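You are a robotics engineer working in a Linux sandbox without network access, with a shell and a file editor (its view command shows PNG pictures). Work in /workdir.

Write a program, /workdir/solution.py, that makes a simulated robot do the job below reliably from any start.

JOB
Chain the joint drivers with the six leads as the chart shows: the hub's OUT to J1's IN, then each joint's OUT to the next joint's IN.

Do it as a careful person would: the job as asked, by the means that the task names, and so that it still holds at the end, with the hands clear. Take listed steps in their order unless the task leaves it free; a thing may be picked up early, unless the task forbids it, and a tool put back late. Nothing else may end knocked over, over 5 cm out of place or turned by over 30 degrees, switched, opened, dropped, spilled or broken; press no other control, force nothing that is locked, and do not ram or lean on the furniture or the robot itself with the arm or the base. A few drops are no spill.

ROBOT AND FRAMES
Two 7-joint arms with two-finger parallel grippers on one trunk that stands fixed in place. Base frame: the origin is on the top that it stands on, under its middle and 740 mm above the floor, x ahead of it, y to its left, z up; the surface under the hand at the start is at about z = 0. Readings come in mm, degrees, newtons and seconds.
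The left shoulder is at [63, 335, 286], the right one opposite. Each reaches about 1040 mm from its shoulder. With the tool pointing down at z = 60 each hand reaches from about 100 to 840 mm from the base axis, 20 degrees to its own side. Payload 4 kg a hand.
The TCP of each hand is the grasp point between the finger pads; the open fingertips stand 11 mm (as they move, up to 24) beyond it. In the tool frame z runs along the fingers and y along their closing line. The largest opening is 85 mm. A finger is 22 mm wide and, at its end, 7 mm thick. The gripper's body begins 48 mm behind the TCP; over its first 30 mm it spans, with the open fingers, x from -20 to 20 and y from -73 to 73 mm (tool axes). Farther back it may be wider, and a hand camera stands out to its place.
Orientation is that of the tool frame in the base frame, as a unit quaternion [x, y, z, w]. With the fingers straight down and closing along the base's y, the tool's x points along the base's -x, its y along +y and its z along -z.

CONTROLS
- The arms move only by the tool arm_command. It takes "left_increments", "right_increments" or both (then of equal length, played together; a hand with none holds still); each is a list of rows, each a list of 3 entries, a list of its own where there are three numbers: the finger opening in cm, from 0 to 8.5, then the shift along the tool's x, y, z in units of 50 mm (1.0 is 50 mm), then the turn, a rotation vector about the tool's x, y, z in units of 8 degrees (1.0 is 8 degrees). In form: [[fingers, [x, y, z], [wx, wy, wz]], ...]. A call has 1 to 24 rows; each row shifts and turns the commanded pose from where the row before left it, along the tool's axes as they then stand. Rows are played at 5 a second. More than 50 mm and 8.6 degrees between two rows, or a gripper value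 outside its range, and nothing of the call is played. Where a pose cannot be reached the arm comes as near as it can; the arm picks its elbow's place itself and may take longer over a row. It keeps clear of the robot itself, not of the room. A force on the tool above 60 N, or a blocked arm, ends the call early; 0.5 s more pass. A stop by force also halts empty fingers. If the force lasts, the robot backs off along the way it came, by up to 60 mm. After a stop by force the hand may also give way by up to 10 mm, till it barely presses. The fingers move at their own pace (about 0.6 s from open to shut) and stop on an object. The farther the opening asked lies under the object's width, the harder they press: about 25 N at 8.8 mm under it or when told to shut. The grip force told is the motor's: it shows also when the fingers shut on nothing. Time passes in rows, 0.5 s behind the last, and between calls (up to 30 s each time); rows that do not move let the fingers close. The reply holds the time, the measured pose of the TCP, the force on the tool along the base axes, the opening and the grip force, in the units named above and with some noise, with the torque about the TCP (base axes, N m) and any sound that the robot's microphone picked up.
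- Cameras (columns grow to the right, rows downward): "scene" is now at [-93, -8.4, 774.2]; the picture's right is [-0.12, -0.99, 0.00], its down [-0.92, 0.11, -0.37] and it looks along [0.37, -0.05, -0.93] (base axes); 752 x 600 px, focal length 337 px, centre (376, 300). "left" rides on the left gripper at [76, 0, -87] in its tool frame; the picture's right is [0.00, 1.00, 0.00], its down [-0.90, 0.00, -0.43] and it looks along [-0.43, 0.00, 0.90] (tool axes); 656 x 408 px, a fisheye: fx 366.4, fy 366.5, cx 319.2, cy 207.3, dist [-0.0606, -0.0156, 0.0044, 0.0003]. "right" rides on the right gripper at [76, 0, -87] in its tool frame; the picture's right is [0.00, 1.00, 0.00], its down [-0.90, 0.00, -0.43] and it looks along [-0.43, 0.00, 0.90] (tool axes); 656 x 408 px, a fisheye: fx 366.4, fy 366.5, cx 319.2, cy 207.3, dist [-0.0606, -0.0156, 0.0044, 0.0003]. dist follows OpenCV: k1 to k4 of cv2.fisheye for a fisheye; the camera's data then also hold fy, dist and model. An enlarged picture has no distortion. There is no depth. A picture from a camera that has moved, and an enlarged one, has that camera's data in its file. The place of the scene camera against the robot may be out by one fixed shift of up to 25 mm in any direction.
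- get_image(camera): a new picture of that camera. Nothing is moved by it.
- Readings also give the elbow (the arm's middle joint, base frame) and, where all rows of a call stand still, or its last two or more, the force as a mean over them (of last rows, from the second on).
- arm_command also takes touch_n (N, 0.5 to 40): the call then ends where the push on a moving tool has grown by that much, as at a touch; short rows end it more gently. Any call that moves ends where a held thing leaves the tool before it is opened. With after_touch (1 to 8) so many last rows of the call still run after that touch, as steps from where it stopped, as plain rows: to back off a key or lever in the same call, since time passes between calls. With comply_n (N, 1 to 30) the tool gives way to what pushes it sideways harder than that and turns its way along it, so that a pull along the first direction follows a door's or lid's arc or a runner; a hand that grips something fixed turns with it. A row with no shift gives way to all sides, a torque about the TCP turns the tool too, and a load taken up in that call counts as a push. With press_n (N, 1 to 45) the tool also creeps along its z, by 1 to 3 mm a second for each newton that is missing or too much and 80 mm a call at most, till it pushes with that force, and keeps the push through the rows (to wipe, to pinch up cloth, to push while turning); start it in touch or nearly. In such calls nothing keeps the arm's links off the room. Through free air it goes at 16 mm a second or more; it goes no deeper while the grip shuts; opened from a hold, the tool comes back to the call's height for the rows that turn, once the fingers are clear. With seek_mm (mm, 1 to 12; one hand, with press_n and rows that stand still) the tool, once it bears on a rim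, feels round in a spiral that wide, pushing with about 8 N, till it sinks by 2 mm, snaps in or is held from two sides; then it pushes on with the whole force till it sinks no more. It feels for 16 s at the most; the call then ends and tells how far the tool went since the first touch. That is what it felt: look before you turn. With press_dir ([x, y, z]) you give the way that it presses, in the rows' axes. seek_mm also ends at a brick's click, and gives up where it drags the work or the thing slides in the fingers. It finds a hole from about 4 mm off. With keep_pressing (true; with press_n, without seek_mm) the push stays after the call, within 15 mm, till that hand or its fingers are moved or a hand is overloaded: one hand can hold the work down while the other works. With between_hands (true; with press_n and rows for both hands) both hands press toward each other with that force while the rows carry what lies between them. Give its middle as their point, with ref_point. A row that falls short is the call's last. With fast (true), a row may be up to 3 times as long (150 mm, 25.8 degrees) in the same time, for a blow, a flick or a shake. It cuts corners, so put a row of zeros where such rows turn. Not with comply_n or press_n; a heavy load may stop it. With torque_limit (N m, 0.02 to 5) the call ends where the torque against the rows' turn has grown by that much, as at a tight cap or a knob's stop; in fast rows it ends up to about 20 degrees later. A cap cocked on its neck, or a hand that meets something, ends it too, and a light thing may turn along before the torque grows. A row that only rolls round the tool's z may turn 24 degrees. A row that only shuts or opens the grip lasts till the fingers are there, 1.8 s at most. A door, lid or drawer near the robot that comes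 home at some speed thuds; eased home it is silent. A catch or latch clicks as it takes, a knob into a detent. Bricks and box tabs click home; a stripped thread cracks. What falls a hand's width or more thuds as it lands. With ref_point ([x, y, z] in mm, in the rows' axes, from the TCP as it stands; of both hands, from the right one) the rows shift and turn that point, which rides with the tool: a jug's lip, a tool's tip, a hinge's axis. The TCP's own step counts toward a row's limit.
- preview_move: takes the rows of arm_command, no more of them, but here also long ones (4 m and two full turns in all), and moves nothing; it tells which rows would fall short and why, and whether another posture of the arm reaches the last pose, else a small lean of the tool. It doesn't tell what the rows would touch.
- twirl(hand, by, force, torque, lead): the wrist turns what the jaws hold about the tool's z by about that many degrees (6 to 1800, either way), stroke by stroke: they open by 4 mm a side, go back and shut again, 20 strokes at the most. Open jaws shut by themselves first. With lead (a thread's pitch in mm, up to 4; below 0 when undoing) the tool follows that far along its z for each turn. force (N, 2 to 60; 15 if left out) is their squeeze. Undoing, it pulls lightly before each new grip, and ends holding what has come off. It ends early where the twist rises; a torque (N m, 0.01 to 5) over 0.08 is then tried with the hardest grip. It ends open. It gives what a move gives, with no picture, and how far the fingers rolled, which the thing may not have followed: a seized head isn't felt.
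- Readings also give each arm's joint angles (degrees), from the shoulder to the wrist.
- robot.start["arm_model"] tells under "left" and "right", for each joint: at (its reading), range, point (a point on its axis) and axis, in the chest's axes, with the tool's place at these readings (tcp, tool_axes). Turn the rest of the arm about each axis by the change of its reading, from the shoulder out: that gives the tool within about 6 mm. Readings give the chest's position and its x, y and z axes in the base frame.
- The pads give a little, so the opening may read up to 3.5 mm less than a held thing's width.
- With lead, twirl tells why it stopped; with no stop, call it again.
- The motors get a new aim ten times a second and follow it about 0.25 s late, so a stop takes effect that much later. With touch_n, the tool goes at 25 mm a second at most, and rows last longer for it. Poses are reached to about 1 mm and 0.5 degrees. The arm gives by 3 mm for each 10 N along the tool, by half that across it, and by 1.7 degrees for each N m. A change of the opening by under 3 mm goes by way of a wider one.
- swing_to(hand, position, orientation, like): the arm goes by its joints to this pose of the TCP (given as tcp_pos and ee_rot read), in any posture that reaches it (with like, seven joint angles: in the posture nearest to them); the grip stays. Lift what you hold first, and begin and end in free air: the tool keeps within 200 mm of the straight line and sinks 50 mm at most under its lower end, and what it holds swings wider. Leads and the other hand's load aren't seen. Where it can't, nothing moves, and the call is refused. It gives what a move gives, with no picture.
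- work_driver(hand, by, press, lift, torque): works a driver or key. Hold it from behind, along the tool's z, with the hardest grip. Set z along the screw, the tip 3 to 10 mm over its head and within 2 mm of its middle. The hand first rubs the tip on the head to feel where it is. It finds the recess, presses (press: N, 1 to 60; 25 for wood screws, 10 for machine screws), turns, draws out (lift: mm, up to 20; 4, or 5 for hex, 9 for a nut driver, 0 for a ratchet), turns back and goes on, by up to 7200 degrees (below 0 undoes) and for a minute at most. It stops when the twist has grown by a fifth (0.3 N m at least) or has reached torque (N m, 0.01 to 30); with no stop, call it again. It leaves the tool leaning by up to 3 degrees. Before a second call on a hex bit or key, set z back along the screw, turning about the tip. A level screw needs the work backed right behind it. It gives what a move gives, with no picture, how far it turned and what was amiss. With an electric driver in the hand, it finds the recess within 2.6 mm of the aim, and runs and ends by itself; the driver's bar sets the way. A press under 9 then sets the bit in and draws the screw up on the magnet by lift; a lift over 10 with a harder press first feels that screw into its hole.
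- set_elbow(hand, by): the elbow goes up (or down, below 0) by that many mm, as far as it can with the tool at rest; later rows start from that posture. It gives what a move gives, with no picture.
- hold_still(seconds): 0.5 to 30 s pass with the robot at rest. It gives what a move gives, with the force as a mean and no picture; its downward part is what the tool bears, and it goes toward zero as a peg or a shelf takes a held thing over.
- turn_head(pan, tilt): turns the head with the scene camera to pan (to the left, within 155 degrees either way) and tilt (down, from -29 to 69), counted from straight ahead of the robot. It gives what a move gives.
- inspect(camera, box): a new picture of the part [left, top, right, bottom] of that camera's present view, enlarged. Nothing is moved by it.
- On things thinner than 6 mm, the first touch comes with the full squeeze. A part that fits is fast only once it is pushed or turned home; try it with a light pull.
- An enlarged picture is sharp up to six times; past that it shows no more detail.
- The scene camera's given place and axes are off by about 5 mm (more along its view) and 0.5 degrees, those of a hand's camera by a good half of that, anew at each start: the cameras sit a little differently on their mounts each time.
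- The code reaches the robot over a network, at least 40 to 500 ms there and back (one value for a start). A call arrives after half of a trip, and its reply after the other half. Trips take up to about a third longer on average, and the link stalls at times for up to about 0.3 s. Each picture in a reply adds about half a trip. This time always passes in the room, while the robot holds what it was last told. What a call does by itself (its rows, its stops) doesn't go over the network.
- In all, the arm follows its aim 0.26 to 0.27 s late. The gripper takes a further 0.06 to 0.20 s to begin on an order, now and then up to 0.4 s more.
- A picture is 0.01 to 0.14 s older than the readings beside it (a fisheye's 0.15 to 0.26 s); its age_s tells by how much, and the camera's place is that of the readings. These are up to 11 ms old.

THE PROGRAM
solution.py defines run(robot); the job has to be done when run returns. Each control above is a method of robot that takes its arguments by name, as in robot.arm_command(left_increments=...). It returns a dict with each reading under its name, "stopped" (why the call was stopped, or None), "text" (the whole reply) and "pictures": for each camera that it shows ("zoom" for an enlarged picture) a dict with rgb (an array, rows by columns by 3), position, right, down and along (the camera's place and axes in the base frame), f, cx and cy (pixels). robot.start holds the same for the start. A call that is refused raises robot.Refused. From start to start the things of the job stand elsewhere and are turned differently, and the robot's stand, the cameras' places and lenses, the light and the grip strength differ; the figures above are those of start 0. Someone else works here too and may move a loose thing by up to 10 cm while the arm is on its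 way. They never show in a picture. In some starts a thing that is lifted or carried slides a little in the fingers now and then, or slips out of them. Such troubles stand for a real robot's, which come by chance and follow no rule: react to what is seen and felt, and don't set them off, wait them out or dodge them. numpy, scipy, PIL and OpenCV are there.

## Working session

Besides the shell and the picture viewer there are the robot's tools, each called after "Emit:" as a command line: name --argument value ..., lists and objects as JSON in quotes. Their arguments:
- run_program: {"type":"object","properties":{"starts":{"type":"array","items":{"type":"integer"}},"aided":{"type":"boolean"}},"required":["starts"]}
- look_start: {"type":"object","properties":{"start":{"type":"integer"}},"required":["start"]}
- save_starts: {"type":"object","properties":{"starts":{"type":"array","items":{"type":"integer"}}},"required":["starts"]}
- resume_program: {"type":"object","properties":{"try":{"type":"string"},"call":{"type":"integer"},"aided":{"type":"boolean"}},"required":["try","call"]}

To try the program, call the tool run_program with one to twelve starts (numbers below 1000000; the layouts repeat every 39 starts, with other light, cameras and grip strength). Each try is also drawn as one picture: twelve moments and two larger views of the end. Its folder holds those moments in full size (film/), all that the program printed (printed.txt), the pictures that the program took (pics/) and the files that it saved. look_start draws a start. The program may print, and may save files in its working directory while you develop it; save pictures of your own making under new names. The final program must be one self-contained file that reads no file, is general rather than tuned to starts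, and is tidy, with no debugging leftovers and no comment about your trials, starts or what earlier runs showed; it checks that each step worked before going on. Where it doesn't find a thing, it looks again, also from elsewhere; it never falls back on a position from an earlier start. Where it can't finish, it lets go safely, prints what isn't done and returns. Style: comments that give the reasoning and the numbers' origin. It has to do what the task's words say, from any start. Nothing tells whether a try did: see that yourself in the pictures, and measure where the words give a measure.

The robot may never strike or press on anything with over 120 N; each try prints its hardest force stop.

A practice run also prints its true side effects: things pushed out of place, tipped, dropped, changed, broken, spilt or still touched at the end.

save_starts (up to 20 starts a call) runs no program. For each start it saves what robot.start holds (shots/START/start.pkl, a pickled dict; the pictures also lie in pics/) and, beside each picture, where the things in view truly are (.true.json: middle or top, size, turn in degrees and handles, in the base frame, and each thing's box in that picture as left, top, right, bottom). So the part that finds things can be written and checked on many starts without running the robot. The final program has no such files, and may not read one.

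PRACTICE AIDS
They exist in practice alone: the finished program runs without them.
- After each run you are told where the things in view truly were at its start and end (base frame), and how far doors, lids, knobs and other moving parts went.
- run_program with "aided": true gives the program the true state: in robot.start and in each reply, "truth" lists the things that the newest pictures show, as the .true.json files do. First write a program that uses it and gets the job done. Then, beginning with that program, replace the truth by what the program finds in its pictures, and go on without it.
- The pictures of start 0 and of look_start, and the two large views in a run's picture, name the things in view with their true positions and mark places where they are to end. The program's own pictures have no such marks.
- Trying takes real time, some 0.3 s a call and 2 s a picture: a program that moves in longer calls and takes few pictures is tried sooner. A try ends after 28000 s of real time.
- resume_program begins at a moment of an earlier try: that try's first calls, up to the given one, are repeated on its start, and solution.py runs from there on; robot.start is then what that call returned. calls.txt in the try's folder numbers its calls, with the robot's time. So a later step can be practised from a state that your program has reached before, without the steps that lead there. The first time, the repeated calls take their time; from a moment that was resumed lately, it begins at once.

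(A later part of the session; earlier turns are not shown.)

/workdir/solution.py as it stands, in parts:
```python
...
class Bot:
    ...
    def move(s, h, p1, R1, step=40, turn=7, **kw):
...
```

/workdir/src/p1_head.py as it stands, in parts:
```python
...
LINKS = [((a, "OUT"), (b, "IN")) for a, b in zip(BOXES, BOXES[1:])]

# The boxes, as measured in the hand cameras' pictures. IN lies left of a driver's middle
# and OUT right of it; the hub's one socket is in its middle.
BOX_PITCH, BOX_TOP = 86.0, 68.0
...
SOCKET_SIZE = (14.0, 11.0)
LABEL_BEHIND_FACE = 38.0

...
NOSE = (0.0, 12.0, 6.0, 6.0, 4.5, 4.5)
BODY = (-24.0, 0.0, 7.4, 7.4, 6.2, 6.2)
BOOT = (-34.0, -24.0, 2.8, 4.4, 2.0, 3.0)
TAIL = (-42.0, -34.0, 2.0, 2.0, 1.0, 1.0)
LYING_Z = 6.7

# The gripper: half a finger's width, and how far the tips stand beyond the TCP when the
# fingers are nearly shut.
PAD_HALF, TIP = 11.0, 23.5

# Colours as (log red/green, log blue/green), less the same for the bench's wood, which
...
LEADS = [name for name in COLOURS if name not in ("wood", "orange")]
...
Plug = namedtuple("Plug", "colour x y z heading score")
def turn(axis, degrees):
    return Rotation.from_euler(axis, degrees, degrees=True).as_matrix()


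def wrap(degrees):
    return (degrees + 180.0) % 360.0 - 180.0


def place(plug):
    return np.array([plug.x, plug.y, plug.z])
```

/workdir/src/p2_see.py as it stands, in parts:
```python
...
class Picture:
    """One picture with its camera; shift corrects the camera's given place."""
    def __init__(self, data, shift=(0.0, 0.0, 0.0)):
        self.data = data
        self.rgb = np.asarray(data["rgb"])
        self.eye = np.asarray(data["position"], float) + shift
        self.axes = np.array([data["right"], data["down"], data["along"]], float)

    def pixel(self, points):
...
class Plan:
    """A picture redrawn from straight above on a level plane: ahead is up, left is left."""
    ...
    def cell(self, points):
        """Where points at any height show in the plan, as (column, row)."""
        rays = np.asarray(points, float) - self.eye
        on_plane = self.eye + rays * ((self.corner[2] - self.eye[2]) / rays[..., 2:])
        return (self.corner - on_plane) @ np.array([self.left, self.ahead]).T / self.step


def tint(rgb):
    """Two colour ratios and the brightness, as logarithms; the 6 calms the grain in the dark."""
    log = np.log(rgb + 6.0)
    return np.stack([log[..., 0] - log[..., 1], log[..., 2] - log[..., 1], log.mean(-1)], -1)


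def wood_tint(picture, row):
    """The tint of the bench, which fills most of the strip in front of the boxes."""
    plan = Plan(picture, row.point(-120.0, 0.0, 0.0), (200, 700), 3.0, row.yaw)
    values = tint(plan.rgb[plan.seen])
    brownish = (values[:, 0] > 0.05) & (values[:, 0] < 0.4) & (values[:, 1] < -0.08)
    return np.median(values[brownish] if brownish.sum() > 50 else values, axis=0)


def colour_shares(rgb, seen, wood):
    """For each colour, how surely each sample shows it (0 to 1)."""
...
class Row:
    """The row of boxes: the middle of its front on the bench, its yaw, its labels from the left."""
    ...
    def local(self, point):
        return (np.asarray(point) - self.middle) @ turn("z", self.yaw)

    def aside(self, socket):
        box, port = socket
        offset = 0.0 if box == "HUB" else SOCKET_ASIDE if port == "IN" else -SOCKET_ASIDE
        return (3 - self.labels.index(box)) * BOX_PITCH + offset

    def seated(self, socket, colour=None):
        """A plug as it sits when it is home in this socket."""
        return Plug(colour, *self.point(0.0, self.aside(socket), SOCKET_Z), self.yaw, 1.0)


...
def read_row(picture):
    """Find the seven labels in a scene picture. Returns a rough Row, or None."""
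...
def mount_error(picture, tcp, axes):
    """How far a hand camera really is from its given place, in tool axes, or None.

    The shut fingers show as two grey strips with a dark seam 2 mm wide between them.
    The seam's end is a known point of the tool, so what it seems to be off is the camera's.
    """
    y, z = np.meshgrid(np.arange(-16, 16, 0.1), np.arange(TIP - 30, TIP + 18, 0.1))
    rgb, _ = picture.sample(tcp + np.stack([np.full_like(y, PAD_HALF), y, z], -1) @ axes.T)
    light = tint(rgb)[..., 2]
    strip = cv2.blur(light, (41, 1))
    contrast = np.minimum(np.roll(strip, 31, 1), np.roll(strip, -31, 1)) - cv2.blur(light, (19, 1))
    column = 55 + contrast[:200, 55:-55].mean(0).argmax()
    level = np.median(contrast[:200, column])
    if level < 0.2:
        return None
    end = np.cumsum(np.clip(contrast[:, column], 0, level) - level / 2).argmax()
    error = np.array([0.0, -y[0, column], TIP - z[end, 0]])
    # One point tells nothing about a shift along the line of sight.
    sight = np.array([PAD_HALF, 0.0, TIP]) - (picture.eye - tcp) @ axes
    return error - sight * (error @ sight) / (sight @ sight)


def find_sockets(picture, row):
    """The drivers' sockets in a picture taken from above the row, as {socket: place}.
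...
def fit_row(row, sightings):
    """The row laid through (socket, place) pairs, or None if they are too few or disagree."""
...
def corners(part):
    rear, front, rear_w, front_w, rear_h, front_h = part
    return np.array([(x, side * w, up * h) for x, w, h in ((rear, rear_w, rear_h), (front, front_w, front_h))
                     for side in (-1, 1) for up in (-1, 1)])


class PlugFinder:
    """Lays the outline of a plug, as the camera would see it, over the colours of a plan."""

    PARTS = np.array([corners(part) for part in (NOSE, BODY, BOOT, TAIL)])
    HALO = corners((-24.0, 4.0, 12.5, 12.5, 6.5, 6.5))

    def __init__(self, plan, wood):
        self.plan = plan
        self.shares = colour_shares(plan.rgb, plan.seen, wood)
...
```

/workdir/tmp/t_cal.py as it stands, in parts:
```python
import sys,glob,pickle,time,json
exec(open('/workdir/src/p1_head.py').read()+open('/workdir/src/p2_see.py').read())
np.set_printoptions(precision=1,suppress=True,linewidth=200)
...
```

```bash
cd /workdir && python3 - <<'EOF'
s=open('src/p1_head.py').read()
s=s.replace('''# The gripper: half a finger's width, and how far the tips stand beyond the TCP when the
# fingers are nearly shut.
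PAD_HALF, TIP = 11.0, 23.5
''','''# The gripper: half a finger's width, how far the tips stand beyond the TCP when the fingers
# are nearly shut, and where the camera sees the seam between the shut pads end.
PAD_HALF, TIP, SEAM_END = 11.0, 23.5, 21.5
''').replace("LABEL_BEHIND_FACE = 38.0","LABEL_BEHIND_FACE = 42.0")
open('src/p1_head.py','w').write(s)
s=open('src/p2_see.py').read()
s=s.replace("np.arange(TIP - 30, TIP + 18, 0.1)","SEAM_END + np.arange(-28, 20, 0.1)").replace("TIP - z[end, 0]","SEAM_END - z[end, 0]").replace("[PAD_HALF, 0.0, TIP]","[PAD_HALF, 0.0, SEAM_END]")
s=s.replace('''        return (self.corner - on_plane) @ np.array([self.left, self.ahead]).T / self.step
''','''        return (self.corner - on_plane) @ np.array([self.left, self.ahead]).T / self.step

    def hide(self, points):
        """Leave out what lies within the outline of these points."""
        mask = np.zeros(self.seen.shape, np.uint8)
        cv2.fillConvexPoly(mask, cv2.convexHull(self.cell(points).round().astype(np.int32)), 1)
        self.seen &= mask == 0
''')
a=s.index("class PlugFinder"); 
s=s[:a]+'''def on_plug(plug, points):
    """Points given in the plug's axes, in the base frame."""
    c, s = np.cos(np.radians(plug.heading)), np.sin(np.radians(plug.heading))
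    return np.asarray(points, float) @ [[c, s, 0], [-s, c, 0], [0, 0, 1]] + place(plug)


def body_middle(plug):
    return on_plug(plug, [-12.0, 0.0, 0.0])


def gap(plug, other):
    return float(np.linalg.norm((body_middle(plug) - body_middle(other))[:2]))


class PlugFinder:
    """Lays the outline of a plug, as the camera would see it, over the colours of a plan."""

    PARTS = np.array([corners(part) for part in (NOSE, BODY, BOOT, TAIL)])
    HALO = corners((-24.0, 4.0, 12.5, 12.5, 6.5, 6.5))

    def __init__(self, plan, wood):
        self.plan = plan
        self.shares = colour_shares(plan.rgb, plan.seen, wood)

    def outline(self, plug, shapes):
        """Masks of the shapes in a window round the plug, and that window."""
        cells = self.plan.cell(on_plug(plug, shapes))
        limit = self.plan.seen.shape[::-1]
        low = np.clip(np.floor(cells.min((0, 1))).astype(int) - 1, 0, np.subtract(limit, 1))
        high = np.clip(np.ceil(cells.max((0, 1))).astype(int) + 2, low + 1, limit)
        masks = []
        for shape in cells:
            # Drawn three times as fine and shrunk, so that the fit moves by less than a cell.
            fine = np.zeros(3 * (high - low)[::-1], np.uint8)
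            hull = cv2.convexHull(np.round((shape - low) * 48 + 16).astype(np.int32))
            cv2.fillConvexPoly(fine, hull, 255, shift=4)
            masks.append(cv2.resize(fine, tuple(high - low), interpolation=cv2.INTER_AREA)
                         .astype(np.float32) / 255)
        return masks, np.s_[low[1]:high[1], low[0]:high[0]]

    def evidence(self, plug):
        """Square mm that speak for this pose: lead colour on the body, bare metal on the nose."""
        (nose, *rest), window = self.outline(plug, self.PARTS)
        coloured = np.max(rest, axis=0)
        own, wood, metal = (self.shares[name][window] for name in (plug.colour, "wood", "white"))
        nose_fit = metal - wood - (own if plug.colour != "white" else 0)
        total = (coloured * (own - wood)).sum() + 0.7 * (nose * (1 - coloured) * nose_fit).sum()
        return total * self.plan.step ** 2

    def refine(self, plug, finest):
        """Nudge the plug forward, sideways and round its middle while the evidence grows."""
        best, stride = self.evidence(plug), 2.0
        while stride >= finest:
            moved = False
            for forward, left, swing in ((1, 0, 0), (0, 1, 0), (0, 0, 1)):
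                for size in (stride, -stride):
                    # 3 degrees round the body's middle, 12 mm back, are 0.63 mm at the origin.
                    x, y, _ = on_plug(plug, [forward * size, (left + 0.63 * swing) * size, 0])
                    trial = plug._replace(x=x, y=y, heading=wrap(plug.heading + 3 * swing * size))
                    value = self.evidence(trial)
                    if value > best:
                        plug, best, moved = trial, value, True
                        break
            if not moved:
                stride /= 2
        return plug

    def rate(self, plug):
        """The plug with its score: 1 if its colour fills body and boot and the bench surrounds it."""
        (nose, body, boot, _, halo), window = self.outline(plug, np.vstack([self.PARTS, [self.HALO]]))
        own, wood = self.shares[plug.colour][window], self.shares["wood"][window]
        others = sum(self.shares[name][window] for name in LEADS if name != plug.colour)

        def mean(mask, values):
            return (mask * values).sum() / max(mask.sum(), 1.0)

        rim = halo * (1 - np.max([nose, body, boot], axis=0))
        return plug._replace(score=float(
            mean(body, own + 0.5 * others) - mean(rim, 1 - wood - others)
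            - 0.25 * mean(nose * (1 - body), wood) - 0.3 * mean(boot * (1 - body), 1 - own - others)))

    def find(self, colour, finest=0.5):
        """All plugs of this colour that lie on the plan's plane, the surest first."""
        plan, own = self.plan, self.shares[colour]
        # A body fills a 12 mm square, which no cable does, but not a 40 mm one.
        small, large = (cv2.blur(own, (int(mm / plan.step) | 1,) * 2) for mm in (12, 40))
        thick = np.where(large < 0.62, small, 0)
        found = []
        for _ in range(10):
            r, c = np.unravel_index(thick.argmax(), thick.shape)
            if thick[r, c] < 0.55:
                break
            cv2.circle(thick, (int(c), int(r)), int(14 / plan.step), 0, -1)
            guesses = [Plug(colour, *(plan.point(c, r) + ahead * turn("z", heading)[:, 0]), heading, 0.0)
                       for heading in range(-180, 180, 20) for ahead in (6, 12, 18)]
            # The two ends look much alike, above all on the white plug, so both ways round are fitted.
            first = max(guesses, key=self.evidence)
            second = max((g for g in guesses if abs(wrap(g.heading - first.heading)) > 120), key=self.evidence)
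            found.append(self.rate(max((self.refine(g, finest) for g in (first, second)), key=self.evidence)))
        plugs = []
        for plug in sorted(found, key=lambda p: -p.score):
            if plug.score > 0.45 and all(gap(plug, other) > 14 for other in plugs):
                plugs.append(plug)
        return plugs

    def clutter(self, plug, rear, front, half_width):
        """Square mm of other leads and plugs in a strip along the plug, apart from the plug itself."""
        # The plug's own outline is taken 2 mm wide all round, for its blurred edge.
        swollen = np.array([corners(np.add(part, (-2, 2, 2, 2, 0, 0)))
                            for part in (NOSE, BODY, BOOT, (-75.0, -34.0, 6.0, 2.0, 2.0, 2.0))])
        strip = corners((rear, front, half_width, half_width, 0.0, 0.0))
        (strip, *parts), window = self.outline(plug, np.vstack([[strip], swollen]))
        inside = np.max(parts, axis=0)
        # The nose is colourless and mirrors what is near, so white on the plug itself doesn't count.
        total = sum(self.shares[name][window] * (1 - inside if name in (plug.colour, "white") else 1)
                    for name in LEADS)
        return float((strip * total).sum() * self.plan.step ** 2)


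'''
open('src/p2_see.py','w').write(s)
EOF
cat > src/p3_arm.py <<'EOF'
# ---------------------------------------------------------------------------- moving

class GaveUp(Exception):
    """The job can't go on; the message says why."""


Pose = namedtuple("Pose", "point yaw pitch")


def tool_axes(pose):
    """Fingers down and closing along y, then leant so that the wrist goes ahead, then yawed."""
    return turn("z", pose.yaw) @ turn("y", pose.pitch) @ np.diag([-1.0, 1.0, -1.0])


def shifted(pose, by):
    return pose._replace(point=np.add(pose.point, by))


def drawn_back(pose, mm):
    return shifted(pose, -mm * tool_axes(pose)[:, 2])


class Arm:
    """One arm with its gripper and camera. Every move starts from the measured pose."""

    def __init__(self, job, hand):
        self.job, self.hand = job, hand
        self.side = 1 if hand == "left" else -1
        self.opening = 85.0
        self.camera_error = None
        model = job.robot.start["arm_model"][hand]
        joints = np.array(model["point"], float)
        self.shoulder = joints[1] + job.robot.start["chest position"]
        self.wrist_length = np.linalg.norm(model["tcp"] - joints[5])

    def reading(self, name):
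        return np.array(self.job.readings[f"{self.hand}_{name}"], float)

    @property
    def point(self):
        return self.reading("tcp_pos")

    @property
    def axes(self):
        return Rotation.from_quat(self.reading("ee_rot")).as_matrix()

    @property
    def width(self):
        return float(self.reading("grip_width"))

    @property
    def pose(self):
        axes = self.axes
        yaw = np.degrees(np.arctan2(-axes[0, 1], axes[1, 1]))
        along = turn("z", -yaw) @ axes[:, 2]
        return Pose(self.point, yaw, np.degrees(np.arctan2(-along[0], -along[2])))

    def unwound(self, yaw):
        """The last joint can't pass its stop, which lies a quarter turn toward the other arm."""
        return wrap(yaw - 90 * self.side) + 90 * self.side

    def may_reach(self, pose):
        """A first sieve. The elbow bends from 2 to 145 degrees: 245 to 733 mm from shoulder to wrist."""
        wrist = drawn_back(pose, self.wrist_length).point
        return 250 < np.linalg.norm(wrist - self.shoulder) < 731

    def rows(self, path, step, swing):
        """Rows along straight lines through the poses of the path."""
        rows, start, point, axes = [], self.pose, self.point, self.axes
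        for goal in path:
            a, b = (np.array([*p.point, self.unwound(p.yaw), p.pitch]) for p in (start, goal))
            count = int(max(np.linalg.norm(b[:3] - a[:3]) / step, np.linalg.norm(b[3:] - a[3:]) / swing)) + 1
            for between in np.linspace(a, b, count + 1)[1:]:
                new_axes = tool_axes(Pose(between[:3], *between[3:]))
                twist = Rotation.from_matrix(axes.T @ new_axes).as_rotvec(degrees=True)
                rows.append([self.opening / 10, ((between[:3] - point) @ axes / 50).tolist(),
                             (twist / 8).tolist()])
                point, axes = between[:3], new_axes
            start = goal
        return rows

    def still(self, count):
        return [[self.opening / 10, [0.0] * 3, [0.0] * 3]] * count

    def play(self, rows, **options):
        """Play rows, 24 to a call. False if something stopped them."""
        for first in range(0, len(rows), 24):
            if self.job.call("arm_command", **{f"{self.hand}_increments": rows[first:first + 24]},
                             **options)["stopped"]:
                return False
        return True

    def allows(self, *path):
        rows = self.rows(path, 2000, 100)
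        return "fall short" not in self.job.robot.preview_move(**{f"{self.hand}_increments": rows})["text"]

    def go(self, *path, step=35, **options):
        return self.play(self.rows(path, step, 7) + self.still(1), **options)

    def settle(self, pose, within=0.6):
        """Take out what is left after a long move. True if the hand is at the pose."""
        for _ in range(3):
            twist = Rotation.from_matrix(self.axes.T @ tool_axes(pose)).magnitude()
            if np.linalg.norm(self.point - pose.point) < within and np.degrees(twist) < 0.7:
                break
            if np.linalg.norm(self.point - pose.point) > 15 or not self.go(pose):
                return False
        return np.linalg.norm(self.point - pose.point) < 2.5

    def fingers(self, opening):
        self.opening = opening
        self.play(self.still(4))

    def rise(self, z):
        if self.point[2] < z - 5:
            self.go(shifted(self.pose, [0, 0, z - self.point[2]]))

    def swing(self, pose, like):
        """Change posture in free air. False if the robot refuses."""
        try:
            self.job.call("swing_to", hand=self.hand, position=[float(v) for v in pose.point], like=like,
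                          orientation=Rotation.from_matrix(tool_axes(pose)).as_quat().tolist())
        except self.job.robot.Refused:
            return False
        return np.linalg.norm(self.point - pose.point) < 20

    def park(self):
        """Out to the arm's own side, clear of the other arm and of the scene camera's view."""
        # A swing may sink by 50 mm, and the chart is 270 mm tall.
        self.rise(380)
        return any(self.swing(Pose((x, 600 * self.side, 380), 90 * self.side, 0), [-45, 10, 0, 80, 0, 90, 135])
                   for x in (330, 260, 400))

    def unpark(self):
        """In front of the trunk, elbow up."""
        return any(self.swing(Pose((x, 0, 340), 0, 0), [60, 10, 0, 100, 0, 70, 120]) for x in (230, 280))

    def picture(self, around=None, size=120):
        """A picture from the hand's camera, whole or enlarged round a point."""
        shift = np.zeros(3) if self.camera_error is None else self.axes @ self.camera_error
        picture = Picture(self.job.robot.get_image(camera=self.hand)["pictures"][self.hand], shift)
        return picture if around is None else self.job.enlarge(self.hand, picture, [around], size / 2)

    def calibrate(self):
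        self.fingers(0.0)
        error = mount_error(self.picture(self.point + self.axes @ [PAD_HALF, 0, 5]), self.point, self.axes)
        if error is not None and np.linalg.norm(error) < 10:
            self.camera_error = error

    def finger_outlines(self):
        """For each finger, points round its pad and round its links."""
        inner = self.width / 2
        pad = [(x, y, z) for x in (-13, 13) for y in (inner - 2, inner + 16) for z in (TIP + 2, -30)]
        links = [(x, y, z) for x in (-22, 22) for y in (inner - 6, inner + 45) for z in (-13, -50)]
        return [self.point + np.multiply(part, (1, side, 1)) @ self.axes.T
                for part in (pad, links) for side in (-1, 1)]


class Grip(namedtuple("Grip", "back pitch reverse")):
    """A way to hold a plug: how far behind its origin the fingertips close, how far the wrist
    leans toward its nose, and whether the hand's camera is ahead of the fingers."""

    # The hand's outline in tool axes: pads, finger links, the gripper's body and the wrist
    # as (half x, half y, z), and the corners of the camera's housing.
    SECTIONS = [(11, 20, TIP), (11, 27, 15), (11, 27, 0), (19.5, 40, -14.5), (20, 60, -48),
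                (45, 60, -78), (45, 45, -130), (48, 48, -200), (48, 48, -310), (48, 48, -360)]
    OUTLINE = np.array([(a * x, b * y, z) for x, y, z in SECTIONS for a in (-1, 1) for b in (-1, 1)]
                       + [(x, y, z) for x in (55, 105) for y in (-30, 30) for z in (-70, -115)], float)

    @property
    def on_body(self):
        return 8 < self.back < 25

    def pose(self, plug):
        # Upright tips stop 5 mm over the bench and so pass over a 4 mm cable that lies there.
        # A leaning pad dips with one corner; the boot and the cable itself need lower tips.
        height = max(5.0 if self.back < 25 else 1.5, 2.0 + PAD_HALF * np.sin(np.radians(abs(self.pitch))))
        tips = on_plug(plug, [-self.back, 0.0, height - LYING_Z])
        pose = Pose(tips, plug.heading + 180, -self.pitch) if self.reverse else Pose(tips, plug.heading, self.pitch)
        return drawn_back(pose, TIP)

    def clears(self, plug, row):
        """Whether the hand, holding the plug there, stays off the boxes and the chart behind them."""
        pose = self.pose(plug)
        points = pose.point + self.OUTLINE @ tool_axes(pose).T
        points = np.linspace(points[:-4], points[4:], 6).reshape(-1, 3)
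        ahead, left, z = row.local(points).T
        in_boxes = (ahead > -0.5) & (ahead < 65) & (np.abs(left) < 325) & (z < BOX_TOP + 2)
        # The chart stands 124 mm behind the boxes' fronts and leans back.
        in_chart = (ahead > 110 + 0.45 * z) & (z < 290)
        return not (in_boxes | in_chart | (z < 0.5)).any()


EOF
cat > src/p4_job.py <<'EOF'
# ---------------------------------------------------------------------------- the job

class Job:
    # Loose plugs travel with their axis this high: over the seated ones and their cables.
    CARRY_Z = 72.0

    def __init__(self, robot):
        self.robot, self.readings = robot, robot.start
        self.arms = [Arm(self, "right"), Arm(self, "left")]
        self.arm = None         # the arm at work; the other one is parked
        self.row = None
        self.loose = {colour: [] for colour in LEADS}   # the loose plugs as last seen
        self.seated = {}        # socket: colour of the plug that is home in it
        self.leads = {}         # link: colour of its lead
        self.sounds = []

    def call(self, control, **arguments):
        self.readings = getattr(self.robot, control)(**arguments)
        self.sounds += [line for line in self.readings["text"].splitlines() if line.startswith("heard")]
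        return self.readings

    def heard(self, sound):
        return any(sound in line for line in self.sounds)

    def enlarge(self, camera, picture, points, margin):
        """An enlarged picture of the part of this one that holds the points."""
        pixels, size = picture.pixel(points), picture.rgb.shape[1::-1]
        low = np.clip(pixels.min(0) - margin, 0, np.subtract(size, 40))
        high = np.clip(pixels.max(0) + margin, low + 40, size)
        reply = self.robot.inspect(camera=camera, box=[int(v) for v in (*low, *high)])
        return Picture(reply["pictures"]["zoom"], picture.eye - picture.data["position"])

    def use(self, arm):
        """Bring this arm in, after parking the other."""
        if arm is self.arm:
            return
        if self.arm is not None and not self.arm.park():
            raise GaveUp(f"the {self.arm.hand} arm can't get out of the way")
        self.arm = arm
        if not arm.unpark():
            raise GaveUp(f"the {arm.hand} arm can't get to the bench")
        for y in (0, -60, 60):
            if arm.camera_error is None:
                arm.go(Pose((200, y, 240), 0, 0))
                arm.calibrate()

    def arm_for(self, y):
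        """An arm that can look at this part of the bench: each works best across the trunk."""
        if self.arm is not None and -400 < y * self.arm.side < 260:
            return self.arm
        return self.arms[0] if y > 0 else self.arms[1]

    def hover(self, pose):
        """Go to a pose high over the bench, rising first."""
        self.arm.rise(min(pose.point[2], 120))
        if not self.arm.allows(pose):
            self.arm.rise(300)
            self.arm.unpark()
        self.arm.go(pose)

    # ------------------------------------------------------------------ finding things

    def find_row(self):
        """Read the labels with the scene camera, then measure the sockets with a hand's camera."""
        for head in (None, (0, 62), (-20, 55), (20, 55)):
            if head:
                self.call("turn_head", pan=head[0], tilt=head[1])
            whole = Picture(self.robot.get_image(camera="scene")["pictures"]["scene"])
            bench = [(x, y, 0) for x in (0, 400) for y in (-480, 380)]
            scene = self.enlarge("scene", whole, bench, 5)
            rough = read_row(scene) or read_row(whole)
            if rough:
                break
        else:
            raise GaveUp("the labels of the boxes can't be read")
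        self.row, sightings = rough, []
        self.use(self.arm_for(rough.seated(LINKS[0][0]).y))
        self.arm.opening = 85.0
        # Over the boxes' fronts the sockets show in the middle of the picture, clear of the fingers.
        for height in (150, 190):
            for y in (-110, 30, 170):
                y = -y * self.arm.side
                self.hover(Pose(rough.point(-10, y - rough.middle[1], height), rough.yaw, 0))
                sightings += find_sockets(self.arm.picture(), rough).items()
            self.row = fit_row(rough, sightings)
            if self.row:
                break
        else:
            raise GaveUp("the sockets can't be made out")
        # The row also shows how far the scene camera is out, so its picture gives the leads' places.
        scene.eye = scene.eye + self.row.middle - rough.middle
        finder = self.finder(scene, (90, -50), (380, 1000))
        for colour in LEADS:
            self.loose[colour] = finder.find(colour, 1.0)[:2]
        self.overview = finder

    def finder(self, picture, middle, size, step=1.0):
        """A PlugFinder for the bench, blind to the boxes, the seated plugs, the fingers and the robot's feet."""
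        plan = Plan(picture, (*middle, LYING_Z), size, step)
        plan.hide([self.row.point(x, y, z) for x in (0, 65) for y in (-320, 320) for z in (0, BOX_TOP)])
        for socket in self.seated:
            plan.hide(on_plug(self.row.seated(socket), corners((-36, 0, 10, 10, 8, 8))))
        ring = np.array([turn("z", angle)[:, 0] for angle in range(0, 360, 30)])
        for foot in ((0, 0, 0), (60, 330, 0), (60, -330, 0)):
            plan.hide(np.vstack([foot + 50 * ring, foot + 50 * ring + (0, 0, 30)]))
        if picture.eye[2] < 600:
            for outline in self.arm.finger_outlines():
                plan.hide(outline)
        return PlugFinder(plan, wood_tint(picture, self.row))

    def survey(self, y, x=180, pitch=15):
        """Look at the bench from 220 mm up. Leaning, the camera looks nearly straight down."""
        self.use(self.arm_for(y))
        self.arm.opening = 85.0
        y = self.arm.side * np.clip(y * self.arm.side, -300, 200)
        self.hover(Pose((x, y, 220), 0, pitch))
        return self.finder(self.arm.picture(), (110, y), (380, 520))

    def locate(self, colour, expected):
        """The loose plugs of a lead and the view that shows them; it looks further till it has one."""
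        wanted = 2 - list(self.seated.values()).count(colour)
        sweep = sorted(range(-300, 301, 150), key=lambda y: abs(y - expected))
        views = ([(expected, 180, 15)] + [(y, 180, 15) for y in sweep[:3]]
                 + [(y, self.row.middle[0] - 10, 0) for y in sweep] + [(y, 190, 35) for y in sweep])
        for view in views:
            finder = self.survey(*view)
            plugs = finder.find(colour)[:wanted]
            if plugs:
                self.loose[colour] = plugs
                return plugs, finder
        raise GaveUp(f"no loose {colour} plug can be found")

    def choose_lead(self, link):
        """The free lead for this link, such that all leads still to come travel least."""
        links = [other for other in LINKS if other not in self.leads]
        colours = [colour for colour in LEADS if colour not in self.leads.values()]

        def travel(colour, other):
            middle = np.mean([self.row.seated(socket).y for socket in other])
            return abs(np.mean([p.y for p in self.loose[colour]]) - middle) if self.loose[colour] else 300.0

        _, choice = linear_sum_assignment([[travel(c, other) ** 2 for c in colours] for other in links])
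        return colours[choice[links.index(link)]]

    def depth_in(self, socket, colour):
        """How far the plug in this socket stands out from home, or None if there is none."""
        home = self.row.seated(socket, colour)
        picture = self.arm.picture()
        plan = Plan(picture, body_middle(home), (90, 60), 0.5, home.heading)
        finder = PlugFinder(plan, wood_tint(picture, self.row))

        def drawn_out(mm):
            return Plug(colour, *on_plug(home, [-mm, 0, 0]), home.heading, 0.0)

        out = max(np.arange(-2, 14, 0.5), key=lambda mm: finder.evidence(drawn_out(mm)))
        (body,), window = finder.outline(drawn_out(out), finder.PARTS[1:2])
        filled = (body * finder.shares[colour][window]).sum() / body.sum()
        return float(out) if filled > 0.55 else None

    # ------------------------------------------------------------------ handling a plug

    def grips(self, plug, finder):
        """The grips for a lying plug with their costs, the best first."""
        options = []
        for back in (14, 17, 20, 23, 40, 48, 2):
            across = finder.clutter(plug, -back - 13, -back + 13, 9)
            beside = finder.clutter(plug, -back - 12, -back + 12, 19)
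            cost = across / 8 + beside / 60 + {40: 6, 48: 7, 2: 6}.get(back, (back - 14) / 6)
            options += [(cost + abs(pitch) / 10 + 3 * reverse, Grip(back, pitch, reverse))
                        for pitch in (0, 10, -10, 20, -20, 30, 40, 50) for reverse in (False, True)]
        return [(cost, grip) for cost, grip in sorted(options) if grip.clears(plug, self.row)]

    def approach(self, grip, plug):
        """Poses from where the plug is seen closely down to its grasp."""
        return [drawn_back(grip.pose(plug), 80), grip.pose(plug)]

    def carry(self, grip, plug, goal):
        """Poses that lift a held plug, carry it and lower it to the goal."""
        lift = self.CARRY_Z - plug.z
        up = drawn_back(grip.pose(plug), lift) if grip.pitch > 20 else shifted(grip.pose(plug), [0, 0, lift])
        return [up, grip.pose(goal._replace(z=self.CARRY_Z)), grip.pose(goal)]

    def before(self, socket):
        """A plug lined up with the socket, its nose 5 mm short of it."""
        home = self.row.seated(socket)
        return Plug(None, *on_plug(home, [-17, 0, 0]), home.heading, 0.0)

    def inserts(self, arm, grip, socket):
        home = self.row.seated(socket)
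        return (grip.on_body and grip.clears(home, self.row)
                and arm.may_reach(grip.pose(home)) and arm.may_reach(grip.pose(self.before(socket))))

    def plan(self, plugs, finder, socket):
        """Choose plug, arm and grip, and whether that grip goes on to the socket or only fetches the plug."""
        options = []
        for plug in plugs:
            # Of two loose plugs the one on the socket's side goes first, so the lead doesn't cross itself.
            link = next(link for link in LINKS if socket in link)
            toward = np.sign(self.row.aside(socket) - sum(map(self.row.aside, link)) / 2)
            crossing = 3.0 * any((other.y - plug.y) * toward > 0 for other in plugs)
            for cost, grip in self.grips(plug, finder):
                for arm in self.arms:
                    if all(map(arm.may_reach, self.approach(grip, plug))):
                        total = cost + crossing + 1.2 * (arm is not self.arm)
                        if self.inserts(arm, grip, socket):
                            options.append((total, arm, plug, grip, True))
                        options.append((total + 8, arm, plug, grip, False))
        tried = set()
        for _, arm, plug, grip, direct in sorted(options, key=lambda option: option[0]):
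            # Grips that differ only by a few mm along the plug stand or fall together.
            key = (arm.hand, plug, grip.pitch, grip.reverse, grip.on_body, direct)
            if key in tried:
                continue
            tried.add(key)
            self.use(arm)
            path = self.approach(grip, plug)
            if direct:
                path += self.carry(grip, plug, self.before(socket)) + [grip.pose(self.row.seated(socket))]
            if arm.allows(*path):
                return plug, grip, direct
        raise GaveUp(f"no hand gets at the {plugs[0].colour} plug")

    def pick(self, plug, grip):
        """Look at the plug from close by and grip it. Returns the plug as gripped, or None."""
        arm = self.arm
        arm.opening = 28.0
        arm.go(self.approach(grip, plug)[0])
        finder = self.finder(arm.picture(), body_middle(plug)[:2], (150, 150), 0.5)
        near = [p for p in finder.find(plug.colour, 0.25)
                if gap(p, plug) < 15 and abs(wrap(p.heading - plug.heading)) < 25]
        if not near:
            return None
        plug = near[0]
        if finder.clutter(plug, -grip.back - 12, -grip.back + 12, 27) > 40:
            arm.opening = 21.0
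        pose = grip.pose(plug)
        arm.go(drawn_back(pose, 25))
        arm.settle(drawn_back(pose, 25))
        if not arm.go(pose, step=5, touch_n=6) and arm.point[2] > pose.point[2] + 3:
            return None
        arm.fingers(0.0)
        if grip.on_body and not 13.9 < arm.width < 16.5:
            arm.fingers(28.0)
            return None
        return plug

    def let_go(self):
        """Open just wide enough to fit between neighbouring plugs, and draw back."""
        self.arm.fingers(23.0)
        pose = self.arm.pose
        self.arm.go(drawn_back(pose, 20), step=10)
        self.arm.go(drawn_back(pose, 90))

    def insert(self, grip, socket):
        """Push the held plug, which stands before the socket, home. True if it snapped in."""
        arm, home = self.arm, grip.pose(self.row.seated(socket))
        forward = turn("z", self.row.yaw)[:, 0]
        self.sounds.clear()
        # The nose rubs with about 11 N and latches at about 20 N, at which the arm gives by 3 mm.
        arm.go(shifted(home, 6 * forward), step=2, touch_n=24)
        if not self.heard("snap"):
            arm.go(grip.pose(self.before(socket)), step=4)
            arm.play(arm.still(3), press_n=22, seek_mm=5, press_dir=(forward @ arm.axes).tolist())
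        return self.heard("snap") and not self.heard("pop")

    def put_down(self, plug, grip, socket, finder):
        """Lay the held plug on a free spot from which one grip takes it on to the socket."""
        options = []
        holds = [(arm, hold) for arm in self.arms for pitch in (0, 10, -10, 20)
                 for hold in (Grip(14, pitch, False), Grip(23, pitch, False)) if self.inserts(arm, hold, socket)]
        anchors = [self.row.seated(s) for s, colour in self.seated.items() if colour == plug.colour]
        for ahead in range(-40, -121, -20):
            for left in range(-320, 321, 15):
                spot = Plug(plug.colour, *self.row.point(ahead, left, LYING_Z), self.row.yaw, 0.0)
                leans = [abs(hold.pitch) for arm, hold in holds
                         if all(map(arm.may_reach, self.approach(hold, spot)))]
                # The cable between the boots is about 300 mm long.
                if (leans and spot.x > 135 and self.arm.may_reach(grip.pose(spot)) and grip.clears(spot, self.row)
                        and all(gap(spot, anchor) < 230 for anchor in anchors)):
                    options.append((finder.room(spot) + gap(spot, plug) / 60 + min(leans) / 10, spot))
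        for _, spot in sorted(options)[:25]:
            path = self.carry(grip, plug, spot._replace(z=LYING_Z + 12))
            if self.arm.allows(*path):
                self.arm.go(*path, step=25)
                break
        else:
            spot = plug._replace(z=LYING_Z)
        self.arm.go(grip.pose(spot._replace(z=LYING_Z + 1)), step=4, touch_n=5)
        self.let_go()
        self.loose[plug.colour] = [spot]

    def plug_in(self, socket, colour):
        for _ in range(10):
            known = self.loose[colour]
            plugs, finder = self.locate(colour, np.mean([p.y for p in known]) if known else self.row.seated(socket).y)
            plug, grip, direct = self.plan(plugs, finder, socket)
            held = self.pick(plug, grip)
            if held is None:
                self.arm.go(drawn_back(self.arm.pose, 60))
                continue
            if not direct:
                self.put_down(held, grip, socket, finder)
                continue
            arm, before = self.arm, self.before(socket)._replace(colour=colour)
            arm.go(*self.carry(grip, held, before), step=25)
            arm.settle(grip.pose(before))
            if arm.width < 10:
                self.let_go()
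                continue
            if not self.insert(grip, socket):
                arm.go(grip.pose(before), step=4)
                self.put_down(before, grip, socket, finder)
                continue
            arm.go(grip.pose(self.row.seated(socket)))
            self.let_go()
            out = self.depth_in(socket, colour)
            if out is not None and out < 3:
                self.seated[socket] = colour
                # The lead's other plug has been dragged along by roughly half of the way.
                others = [p for p in plugs if p is not plug] or [plug]
                self.loose[colour] = [p._replace(y=p.y + (before.y - plug.y) / 3) for p in others]
                print(*socket, "has the", colour, "plug")
                return
        raise GaveUp(f"the {colour} plug won't go into {' '.join(socket)}")

    def work(self):
        for arm in self.arms[::-1]:
            arm.park()
        self.find_row()
        for link in LINKS:
            self.leads[link] = self.choose_lead(link)
            for socket in link:
                self.plug_in(socket, self.leads[link])


def run(robot):
    job = Job(robot)
    try:
        job.work()
    except (GaveUp, robot.Refused) as reason:
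        print("Stopped:", reason)
    if job.arm is not None:
        job.let_go()
        job.arm.park()
    missing = [" ".join(socket) for link in LINKS for socket in link if socket not in job.seated]
    print("Not plugged: " + ", ".join(missing) if missing else "The chain is complete.")
EOF
python3 - <<'EOF'
s=open('/workdir/src/p2_see.py').read()
s=s.rstrip('\n')+'''

    def room(self, spot):
        """0 if a plug laid on this spot has bare bench round it for the fingers, more the less it has."""
        (area,), window = self.outline(spot, corners((-40.0, 14.0, 24.0, 24.0, 0.0, 0.0))[None])
        free = self.shares["wood"][window] + 0.7 * self.shares[spot.colour][window] + 0.7 * ~self.plan.seen[window]
        return 40 * float((area * (1 - free)).sum() / area.sum()) if area.sum() > 100 else 12.0


'''
open('/workdir/src/p2_see.py','w').write(s)
EOF
cat > src/dev.py <<'EOF'


# ======================= DEV ONLY =======================
import pickle, time, traceback, builtins
np.set_printoptions(precision=1, suppress=True, linewidth=250)
_LOG = open('dev.log', 'w')
def _log(*a):
    builtins.print(*a, file=_LOG, flush=True)
def print(*a):
    _log('PRINT', *a)
def _f(v):
    if isinstance(v, Plug): return f'{(v.colour or "-")[:3]}({v.x:.1f},{v.y:.1f},{v.z:.0f},h{v.heading:.1f},s{v.score:.2f})'
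    if isinstance(v, Pose): return f'P({v.point[0]:.1f},{v.point[1]:.1f},{v.point[2]:.1f},y{v.yaw:.0f},p{v.pitch:.0f})'
    if isinstance(v, Grip): return 'G'+str(tuple(v))
    if isinstance(v, Arm): return v.hand
    if isinstance(v, (PlugFinder, Picture, Job)): return '_'
    if isinstance(v, Row): return f'Row({v.middle},{v.yaw:.2f})'
    if isinstance(v, (list, tuple)): return '[' + ' '.join(map(_f, v)) + ']'
    if isinstance(v, (float, np.floating)): return f'{v:.1f}'
    return str(v)
class _Robot:
    def __init__(s, r):
        s._r = r; s.start = r.start; s.Refused = r.Refused; s.n = 0; s.t = 0; s.stops = []; s.pops = 0
    def __getattr__(s, name):
        fn = getattr(s._r, name)
        def call(**kw):
            s.n += 1
            try: r = fn(**kw)
            except s.Refused as e:
                _log(f'   #{s.n} {name} REFUSED {e}'); raise
            h = kw.get('hand') or ('left' if 'left_increments' in kw else 'right')
            if 't' in r and h + '_tcp_pos' in r:
                s.t = r['t']
                extra = [l for l in r['text'].split('\n') if not l.startswith(('t:', 'left', 'right', 'chest', 'head'))]
                s.pops += 'pop' in r['text']
                _log(f'   #{s.n} t{r["t"]:.0f} {name[:5]} {h[0]}', {k: v for k, v in kw.items() if k in ('touch_n', 'press_n', 'seek_mm')} or '', np.array(r[h + '_tcp_pos']), 'F', np.array(r[h + '_contact_force']), 'w', r[h + '_grip_width'], 'q', np.round(r[h + '_joint angles']).astype(int), r['stopped'] or '', ' / '.join(extra)[:200])
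            elif name == 'preview_move':
                _log(f'   #{s.n} preview {h[0]}', r['text'][:200].replace('\n', ' / '))
            else:
                _log(f'   #{s.n} {name} {kw}')
                if r.get('truth'):
                    pickle.dump(r['truth'], open(f'truth{s.n:03d}.pkl', 'wb'))
            return r
        return call
_count = {}
def _trace(cls, name):
    fn = getattr(cls, name)
    def w(*a, **k):
        _log('>', name, *map(_f, a[1:]))
        r = fn(*a, **k)
        _log('<', name, _f(r))
        _count[name] = _count.get(name, 0) + 1
        return r
    setattr(cls, name, w)
for _n in DEV_TRACE:
    if hasattr(Job, _n): _trace(Job, _n)
_run = run
_init = Job.__init__
def _keep(self, robot):
    global _job
    _job = self; _init(self, robot)
Job.__init__ = _keep
def run(robot):
    r = _Robot(robot)
    try:
        _run(r)
    except Exception:
        _log(traceback.format_exc()); builtins.print(traceback.format_exc()[-600:])
    try:
        _log('ROW', _f(_job.row), [a.camera_error for a in _job.arms])
        z = robot.inspect(camera='scene', box=[200, 190, 560, 450])['pictures']['zoom']['rgb']
        cv2.imwrite('end.png', np.asarray(z)[:, :, ::-1])
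    except Exception:
        _log(traceback.format_exc())
    builtins.print('seated', len(_job.seated), 'pops', r.pops, _count)
EOF
cat > build.sh <<'EOF'
#!/bin/bash
cd /workdir
cat src/p1_head.py src/p2_see.py src/p3_arm.py src/p4_job.py > main.py
if [ "$1" = final ]; then cp main.py solution.py; else
(cat main.py; echo; echo "DEV_TRACE='plug_in locate plan pick insert put_down depth_in'.split()"; cat src/dev.py; [ -n "$1" ] && cat $1) > solution.py; fi
python3 -c "compile(open('solution.py').read(),'s','exec')"
EOF
chmod +x build.sh; ./build.sh; grep -n "heard" runs/007_start0/printed.txt runs/008_start0/printed.txt | head -3; grep -h preview runs/00[2-8]*/printed.txt | cut -c1-260 | sort -u -k5 | head -5
```

```text
runs/007_start0/printed.txt:21:    | heard: pop
runs/008_start0/printed.txt:4:    | heard: snap
runs/008_start0/printed.txt:8:    | heard: pop
preview left [100, -150, 25] every row is in reach ['stopped', 'every row is in reach', 'truth', 'pictures']
preview left [100, 200, 25] left hand would fall short: row 1 (row 1: joint 4 at its end (1 is at the shoulder); short by 99.0 mm and 0.0 degrees; no clear posture reaches the last pose from here; it does with the tool turned by [0.0, 30.0, 0.0] degrees about 
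preview left [150, -300, 25] left hand would fall short: row 1 (row 1: the arm would meet the other arm; short by 71.0 mm and 0.0 degrees; no clear posture reaches the last pose from here; it does with the tool turned by [-30.0, 0.0, 0.0] degrees about the bas
preview left [84, 11, 25] left hand would fall short: row 1 (row 1: the arm would meet the robot's body; short by 35.0 mm and 0.0 degrees; no clear posture reaches the last pose from here; it does with the tool turned by [-15.0, 0.0, 0.0] degrees about the bas
preview left [200, 0, 30] every row is in reach ['stopped', 'every row is in reach', 'truth', 'pictures']
```

Emit:
run_program --starts '[0,1,25,36]' --aided true

```text
start 0: the program ran to its end; ended at 457 s after 221 calls; force stops 0; side effects: none; picture: runs/011_start0/film.png
truly, at the start (base frame, mm): red lead middle [40.0, 149.0, 6.0]; red plug middle [115.0, 219.0, 7.0], turned -66.0 degrees; red plug middle [147.0, 184.0, 7.0], turned -61.0 degrees; white lead middle [47.0, 111.0, 3.0]; white plug middle [157.0, 106.0, 7.0], turned -106.0 degrees; white plug middle [138.0, 59.0, 7.0], turned -99.0 degrees; blue lead middle [95.0, -31.0, 3.0]; blue plug middle [199.0, -1.0, 7.0], turned -88.0 degrees; blue plug middle [201.0, -53.0, 7.0], turned -88.0 degrees; yellow lead middle [74.0, -109.0, 3.0]; yellow plug middle [181.0, -95.0, 7.0], turned -97.0 degrees; yellow plug middle [175.0, -147.0, 7.0], turned -97.0 degrees; green lead middle [122.0, -219.0, 3.0]; green plug middle [228.0, -199.0, 7.0], turned -94.0 degrees; green plug middle [225.0, -251.0, 7.0], turned -94.0 degrees; purple lead middle [123.0, -362.0, 3.0]
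truly, at the end (base frame, mm): red lead middle [172.0, 122.0, 22.0]; red plug middle [257.0, 44.0, 39.0], turned -91.0 degrees; red plug middle [257.0, 198.0, 40.0], turned -90.0 degrees; white lead middle [135.0, 9.0, 14.0]; white plug middle [173.0, 119.0, 7.0], turned -36.0 degrees; white plug middle [257.0, 8.0, 40.0], turned -90.0 degrees; blue lead middle [95.0, -31.0, 3.0]; blue plug middle [199.0, -1.0, 7.0], turned -88.0 degrees; blue plug middle [201.0, -53.0, 7.0], turned -88.0 degrees; yellow lead middle [74.0, -109.0, 3.0]; yellow plug middle [181.0, -95.0, 7.0], turned -97.0 degrees; yellow plug middle [175.0, -147.0, 7.0], turned -97.0 degrees; green lead middle [122.0, -219.0, 3.0]; green plug middle [228.0, -199.0, 7.0], turned -94.0 degrees; green plug middle [225.0, -251.0, 7.0], turned -94.0 degrees; purple lead middle [123.0, -362.0, 3.0]
seated 2 pops 0 {'locate': 13, 'plan': 13, 'pick': 13, 'insert': 3, 'depth_in': 3, 'plug_in': 2, 'put_down': 1}

start 1: the program ran to its end; ended at 269 s after 188 calls; force stops 0; side effects: none; picture: runs/011_start1/film.png
truly, at the start (base frame, mm): red lead middle [69.0, 183.0, 3.0]; red plug middle [166.0, 230.0, 7.0], turned -78.0 degrees; red plug middle [177.0, 179.0, 7.0], turned -78.0 degrees; white lead middle [21.0, 41.0, 3.0]; white plug middle [106.0, 108.0, 7.0], turned -66.0 degrees; white plug middle [127.0, 60.0, 7.0], turned -66.0 degrees; blue lead middle [105.0, -26.0, 4.0]; blue plug middle [187.0, 38.0, 7.0], turned -71.0 degrees; blue plug middle [217.0, -8.0, 7.0], turned -69.0 degrees; yellow lead middle [89.0, -57.0, 4.0]; yellow plug middle [199.0, -53.0, 7.0], turned -98.0 degrees; yellow plug middle [186.0, -104.0, 7.0], turned -103.0 degrees; green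 lead middle [-29.0, -141.0, 3.0]; green plug middle [76.0, -113.0, 7.0], turned -89.0 degrees; green plug middle [76.0, -165.0, 7.0], turned -89.0 degrees; purple lead middle [113.0, -314.0, 3.0]
truly, at the end (base frame, mm): red lead middle [165.0, 96.0, 36.0]; red plug middle [256.0, 197.0, 40.0], turned -87.0 degrees; red plug middle [257.0, 44.0, 40.0], turned -90.0 degrees; white lead middle [148.0, 15.0, 14.0]; white plug middle [257.0, 8.0, 39.0], turned -90.0 degrees; white plug middle [242.0, 18.0, 7.0], turned -75.0 degrees; blue lead middle [106.0, -25.0, 4.0]; blue plug middle [187.0, 42.0, 7.0], turned -68.0 degrees; blue plug middle [218.0, -9.0, 7.0], turned -71.0 degrees; yellow lead middle [89.0, -57.0, 4.0]; yellow plug middle [199.0, -53.0, 7.0], turned -99.0 degrees; yellow plug middle [186.0, -104.0, 7.0], turned -103.0 degrees; green lead middle [-29.0, -141.0, 3.0]; green plug middle [76.0, -113.0, 7.0], turned -89.0 degrees; green plug middle [76.0, -165.0, 7.0], turned -89.0 degrees; purple lead middle [113.0, -314.0, 3.0]
seated 2 pops 1 {'locate': 12, 'plan': 12, 'pick': 12, 'insert': 5, 'depth_in': 4, 'plug_in': 2, 'put_down': 1}

start 25: the program ran to its end; ended at 396 s after 232 calls; force stops 0; side effects: none; picture: runs/011_start25/film.png
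truly, at the start (base frame, mm): red lead middle [56.0, 256.0, 3.0]; red plug middle [160.0, 228.0, 7.0], turned -119.0 degrees; red plug middle [135.0, 182.0, 7.0], turned -119.0 degrees; white lead middle [113.0, 121.0, 3.0]; white plug middle [222.0, 125.0, 7.0], turned -102.0 degrees; white plug middle [211.0, 74.0, 7.0], turned -102.0 degrees; blue lead middle [85.0, -28.0, 3.0]; blue plug middle [189.0, 2.0, 7.0], turned -88.0 degrees; blue plug middle [191.0, -50.0, 7.0], turned -88.0 degrees; yellow lead middle [117.0, -107.0, 3.0]; yellow plug middle [222.0, -82.0, 7.0], turned -90.0 degrees; yellow plug middle [222.0, -134.0, 7.0], turned -90.0 degrees; green lead middle [113.0, -229.0, 3.0]; green plug middle [212.0, -186.0, 7.0], turned -81.0 degrees; green plug middle [220.0, -238.0, 7.0], turned -81.0 degrees; purple lead middle [78.0, -365.0, 3.0]
truly, at the end (base frame, mm): red lead middle [149.0, 202.0, 13.0]; red plug middle [245.0, 205.0, 7.0], turned -105.0 degrees; red plug middle [257.0, 198.0, 40.0], turned -90.0 degrees; white lead middle [113.0, 120.0, 3.0]; white plug middle [222.0, 125.0, 7.0], turned -101.0 degrees; white plug middle [211.0, 74.0, 7.0], turned -102.0 degrees; blue lead middle [85.0, -28.0, 3.0]; blue plug middle [189.0, 2.0, 7.0], turned -88.0 degrees; blue plug middle [191.0, -50.0, 7.0], turned -88.0 degrees; yellow lead middle [117.0, -107.0, 3.0]; yellow plug middle [222.0, -82.0, 7.0], turned -90.0 degrees; yellow plug middle [222.0, -134.0, 7.0], turned -90.0 degrees; green lead middle [113.0, -229.0, 3.0]; green plug middle [212.0, -186.0, 7.0], turned -81.0 degrees; green plug middle [220.0, -238.0, 7.0], turned -81.0 degrees; purple lead middle [78.0, -365.0, 3.0]
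seated 1 pops 1 {'locate': 6, 'plan': 6, 'pick': 6, 'insert': 6, 'depth_in': 2, 'put_down': 4, 'plug_in': 1}

start 36: the program ran to its end; ended at 224 s after 135 calls; force stops 0; side effects: none; picture: runs/011_start36/film.png
truly, at the start (base frame, mm): red lead middle [66.0, 176.0, 3.0]; red plug middle [170.0, 208.0, 7.0], turned -87.0 degrees; red plug middle [173.0, 156.0, 7.0], turned -87.0 degrees; white lead middle [8.0, -13.0, 4.0]; white plug middle [102.0, 43.0, 7.0], turned -74.0 degrees; white plug middle [116.0, -8.0, 7.0], turned -72.0 degrees; blue lead middle [90.0, -26.0, 3.0]; blue plug middle [184.0, 28.0, 7.0], turned -74.0 degrees; blue plug middle [198.0, -22.0, 7.0], turned -74.0 degrees; yellow lead middle [75.0, -128.0, 3.0]; yellow plug middle [179.0, -97.0, 7.0], turned -87.0 degrees; yellow plug middle [182.0, -149.0, 7.0], turned -88.0 degrees; green lead middle [13.0, -195.0, 3.0]; green plug middle [117.0, -163.0, 7.0], turned -86.0 degrees; green plug middle [120.0, -214.0, 7.0], turned -87.0 degrees; purple lead middle [74.0, -288.0, 3.0]
truly, at the end (base frame, mm): red lead middle [159.0, 122.0, 22.0]; red plug middle [257.0, 198.0, 40.0], turned -90.0 degrees; red plug middle [257.0, 44.0, 40.0], turned -90.0 degrees; white lead middle [8.0, -13.0, 4.0]; white plug middle [102.0, 43.0, 7.0], turned -74.0 degrees; white plug middle [116.0, -8.0, 7.0], turned -72.0 degrees; blue lead middle [90.0, -26.0, 3.0]; blue plug middle [184.0, 28.0, 7.0], turned -74.0 degrees; blue plug middle [198.0, -22.0, 7.0], turned -74.0 degrees; yellow lead middle [75.0, -128.0, 3.0]; yellow plug middle [179.0, -97.0, 7.0], turned -87.0 degrees; yellow plug middle [182.0, -149.0, 7.0], turned -88.0 degrees; green lead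 middle [13.0, -195.0, 3.0]; green plug middle [117.0, -163.0, 7.0], turned -86.0 degrees; green plug middle [120.0, -214.0, 7.0], turned -87.0 degrees; purple lead middle [74.0, -288.0, 3.0]
seated 2 pops 0 {'locate': 12, 'plan': 12, 'pick': 12, 'insert': 2, 'depth_in': 2, 'plug_in': 2}
```

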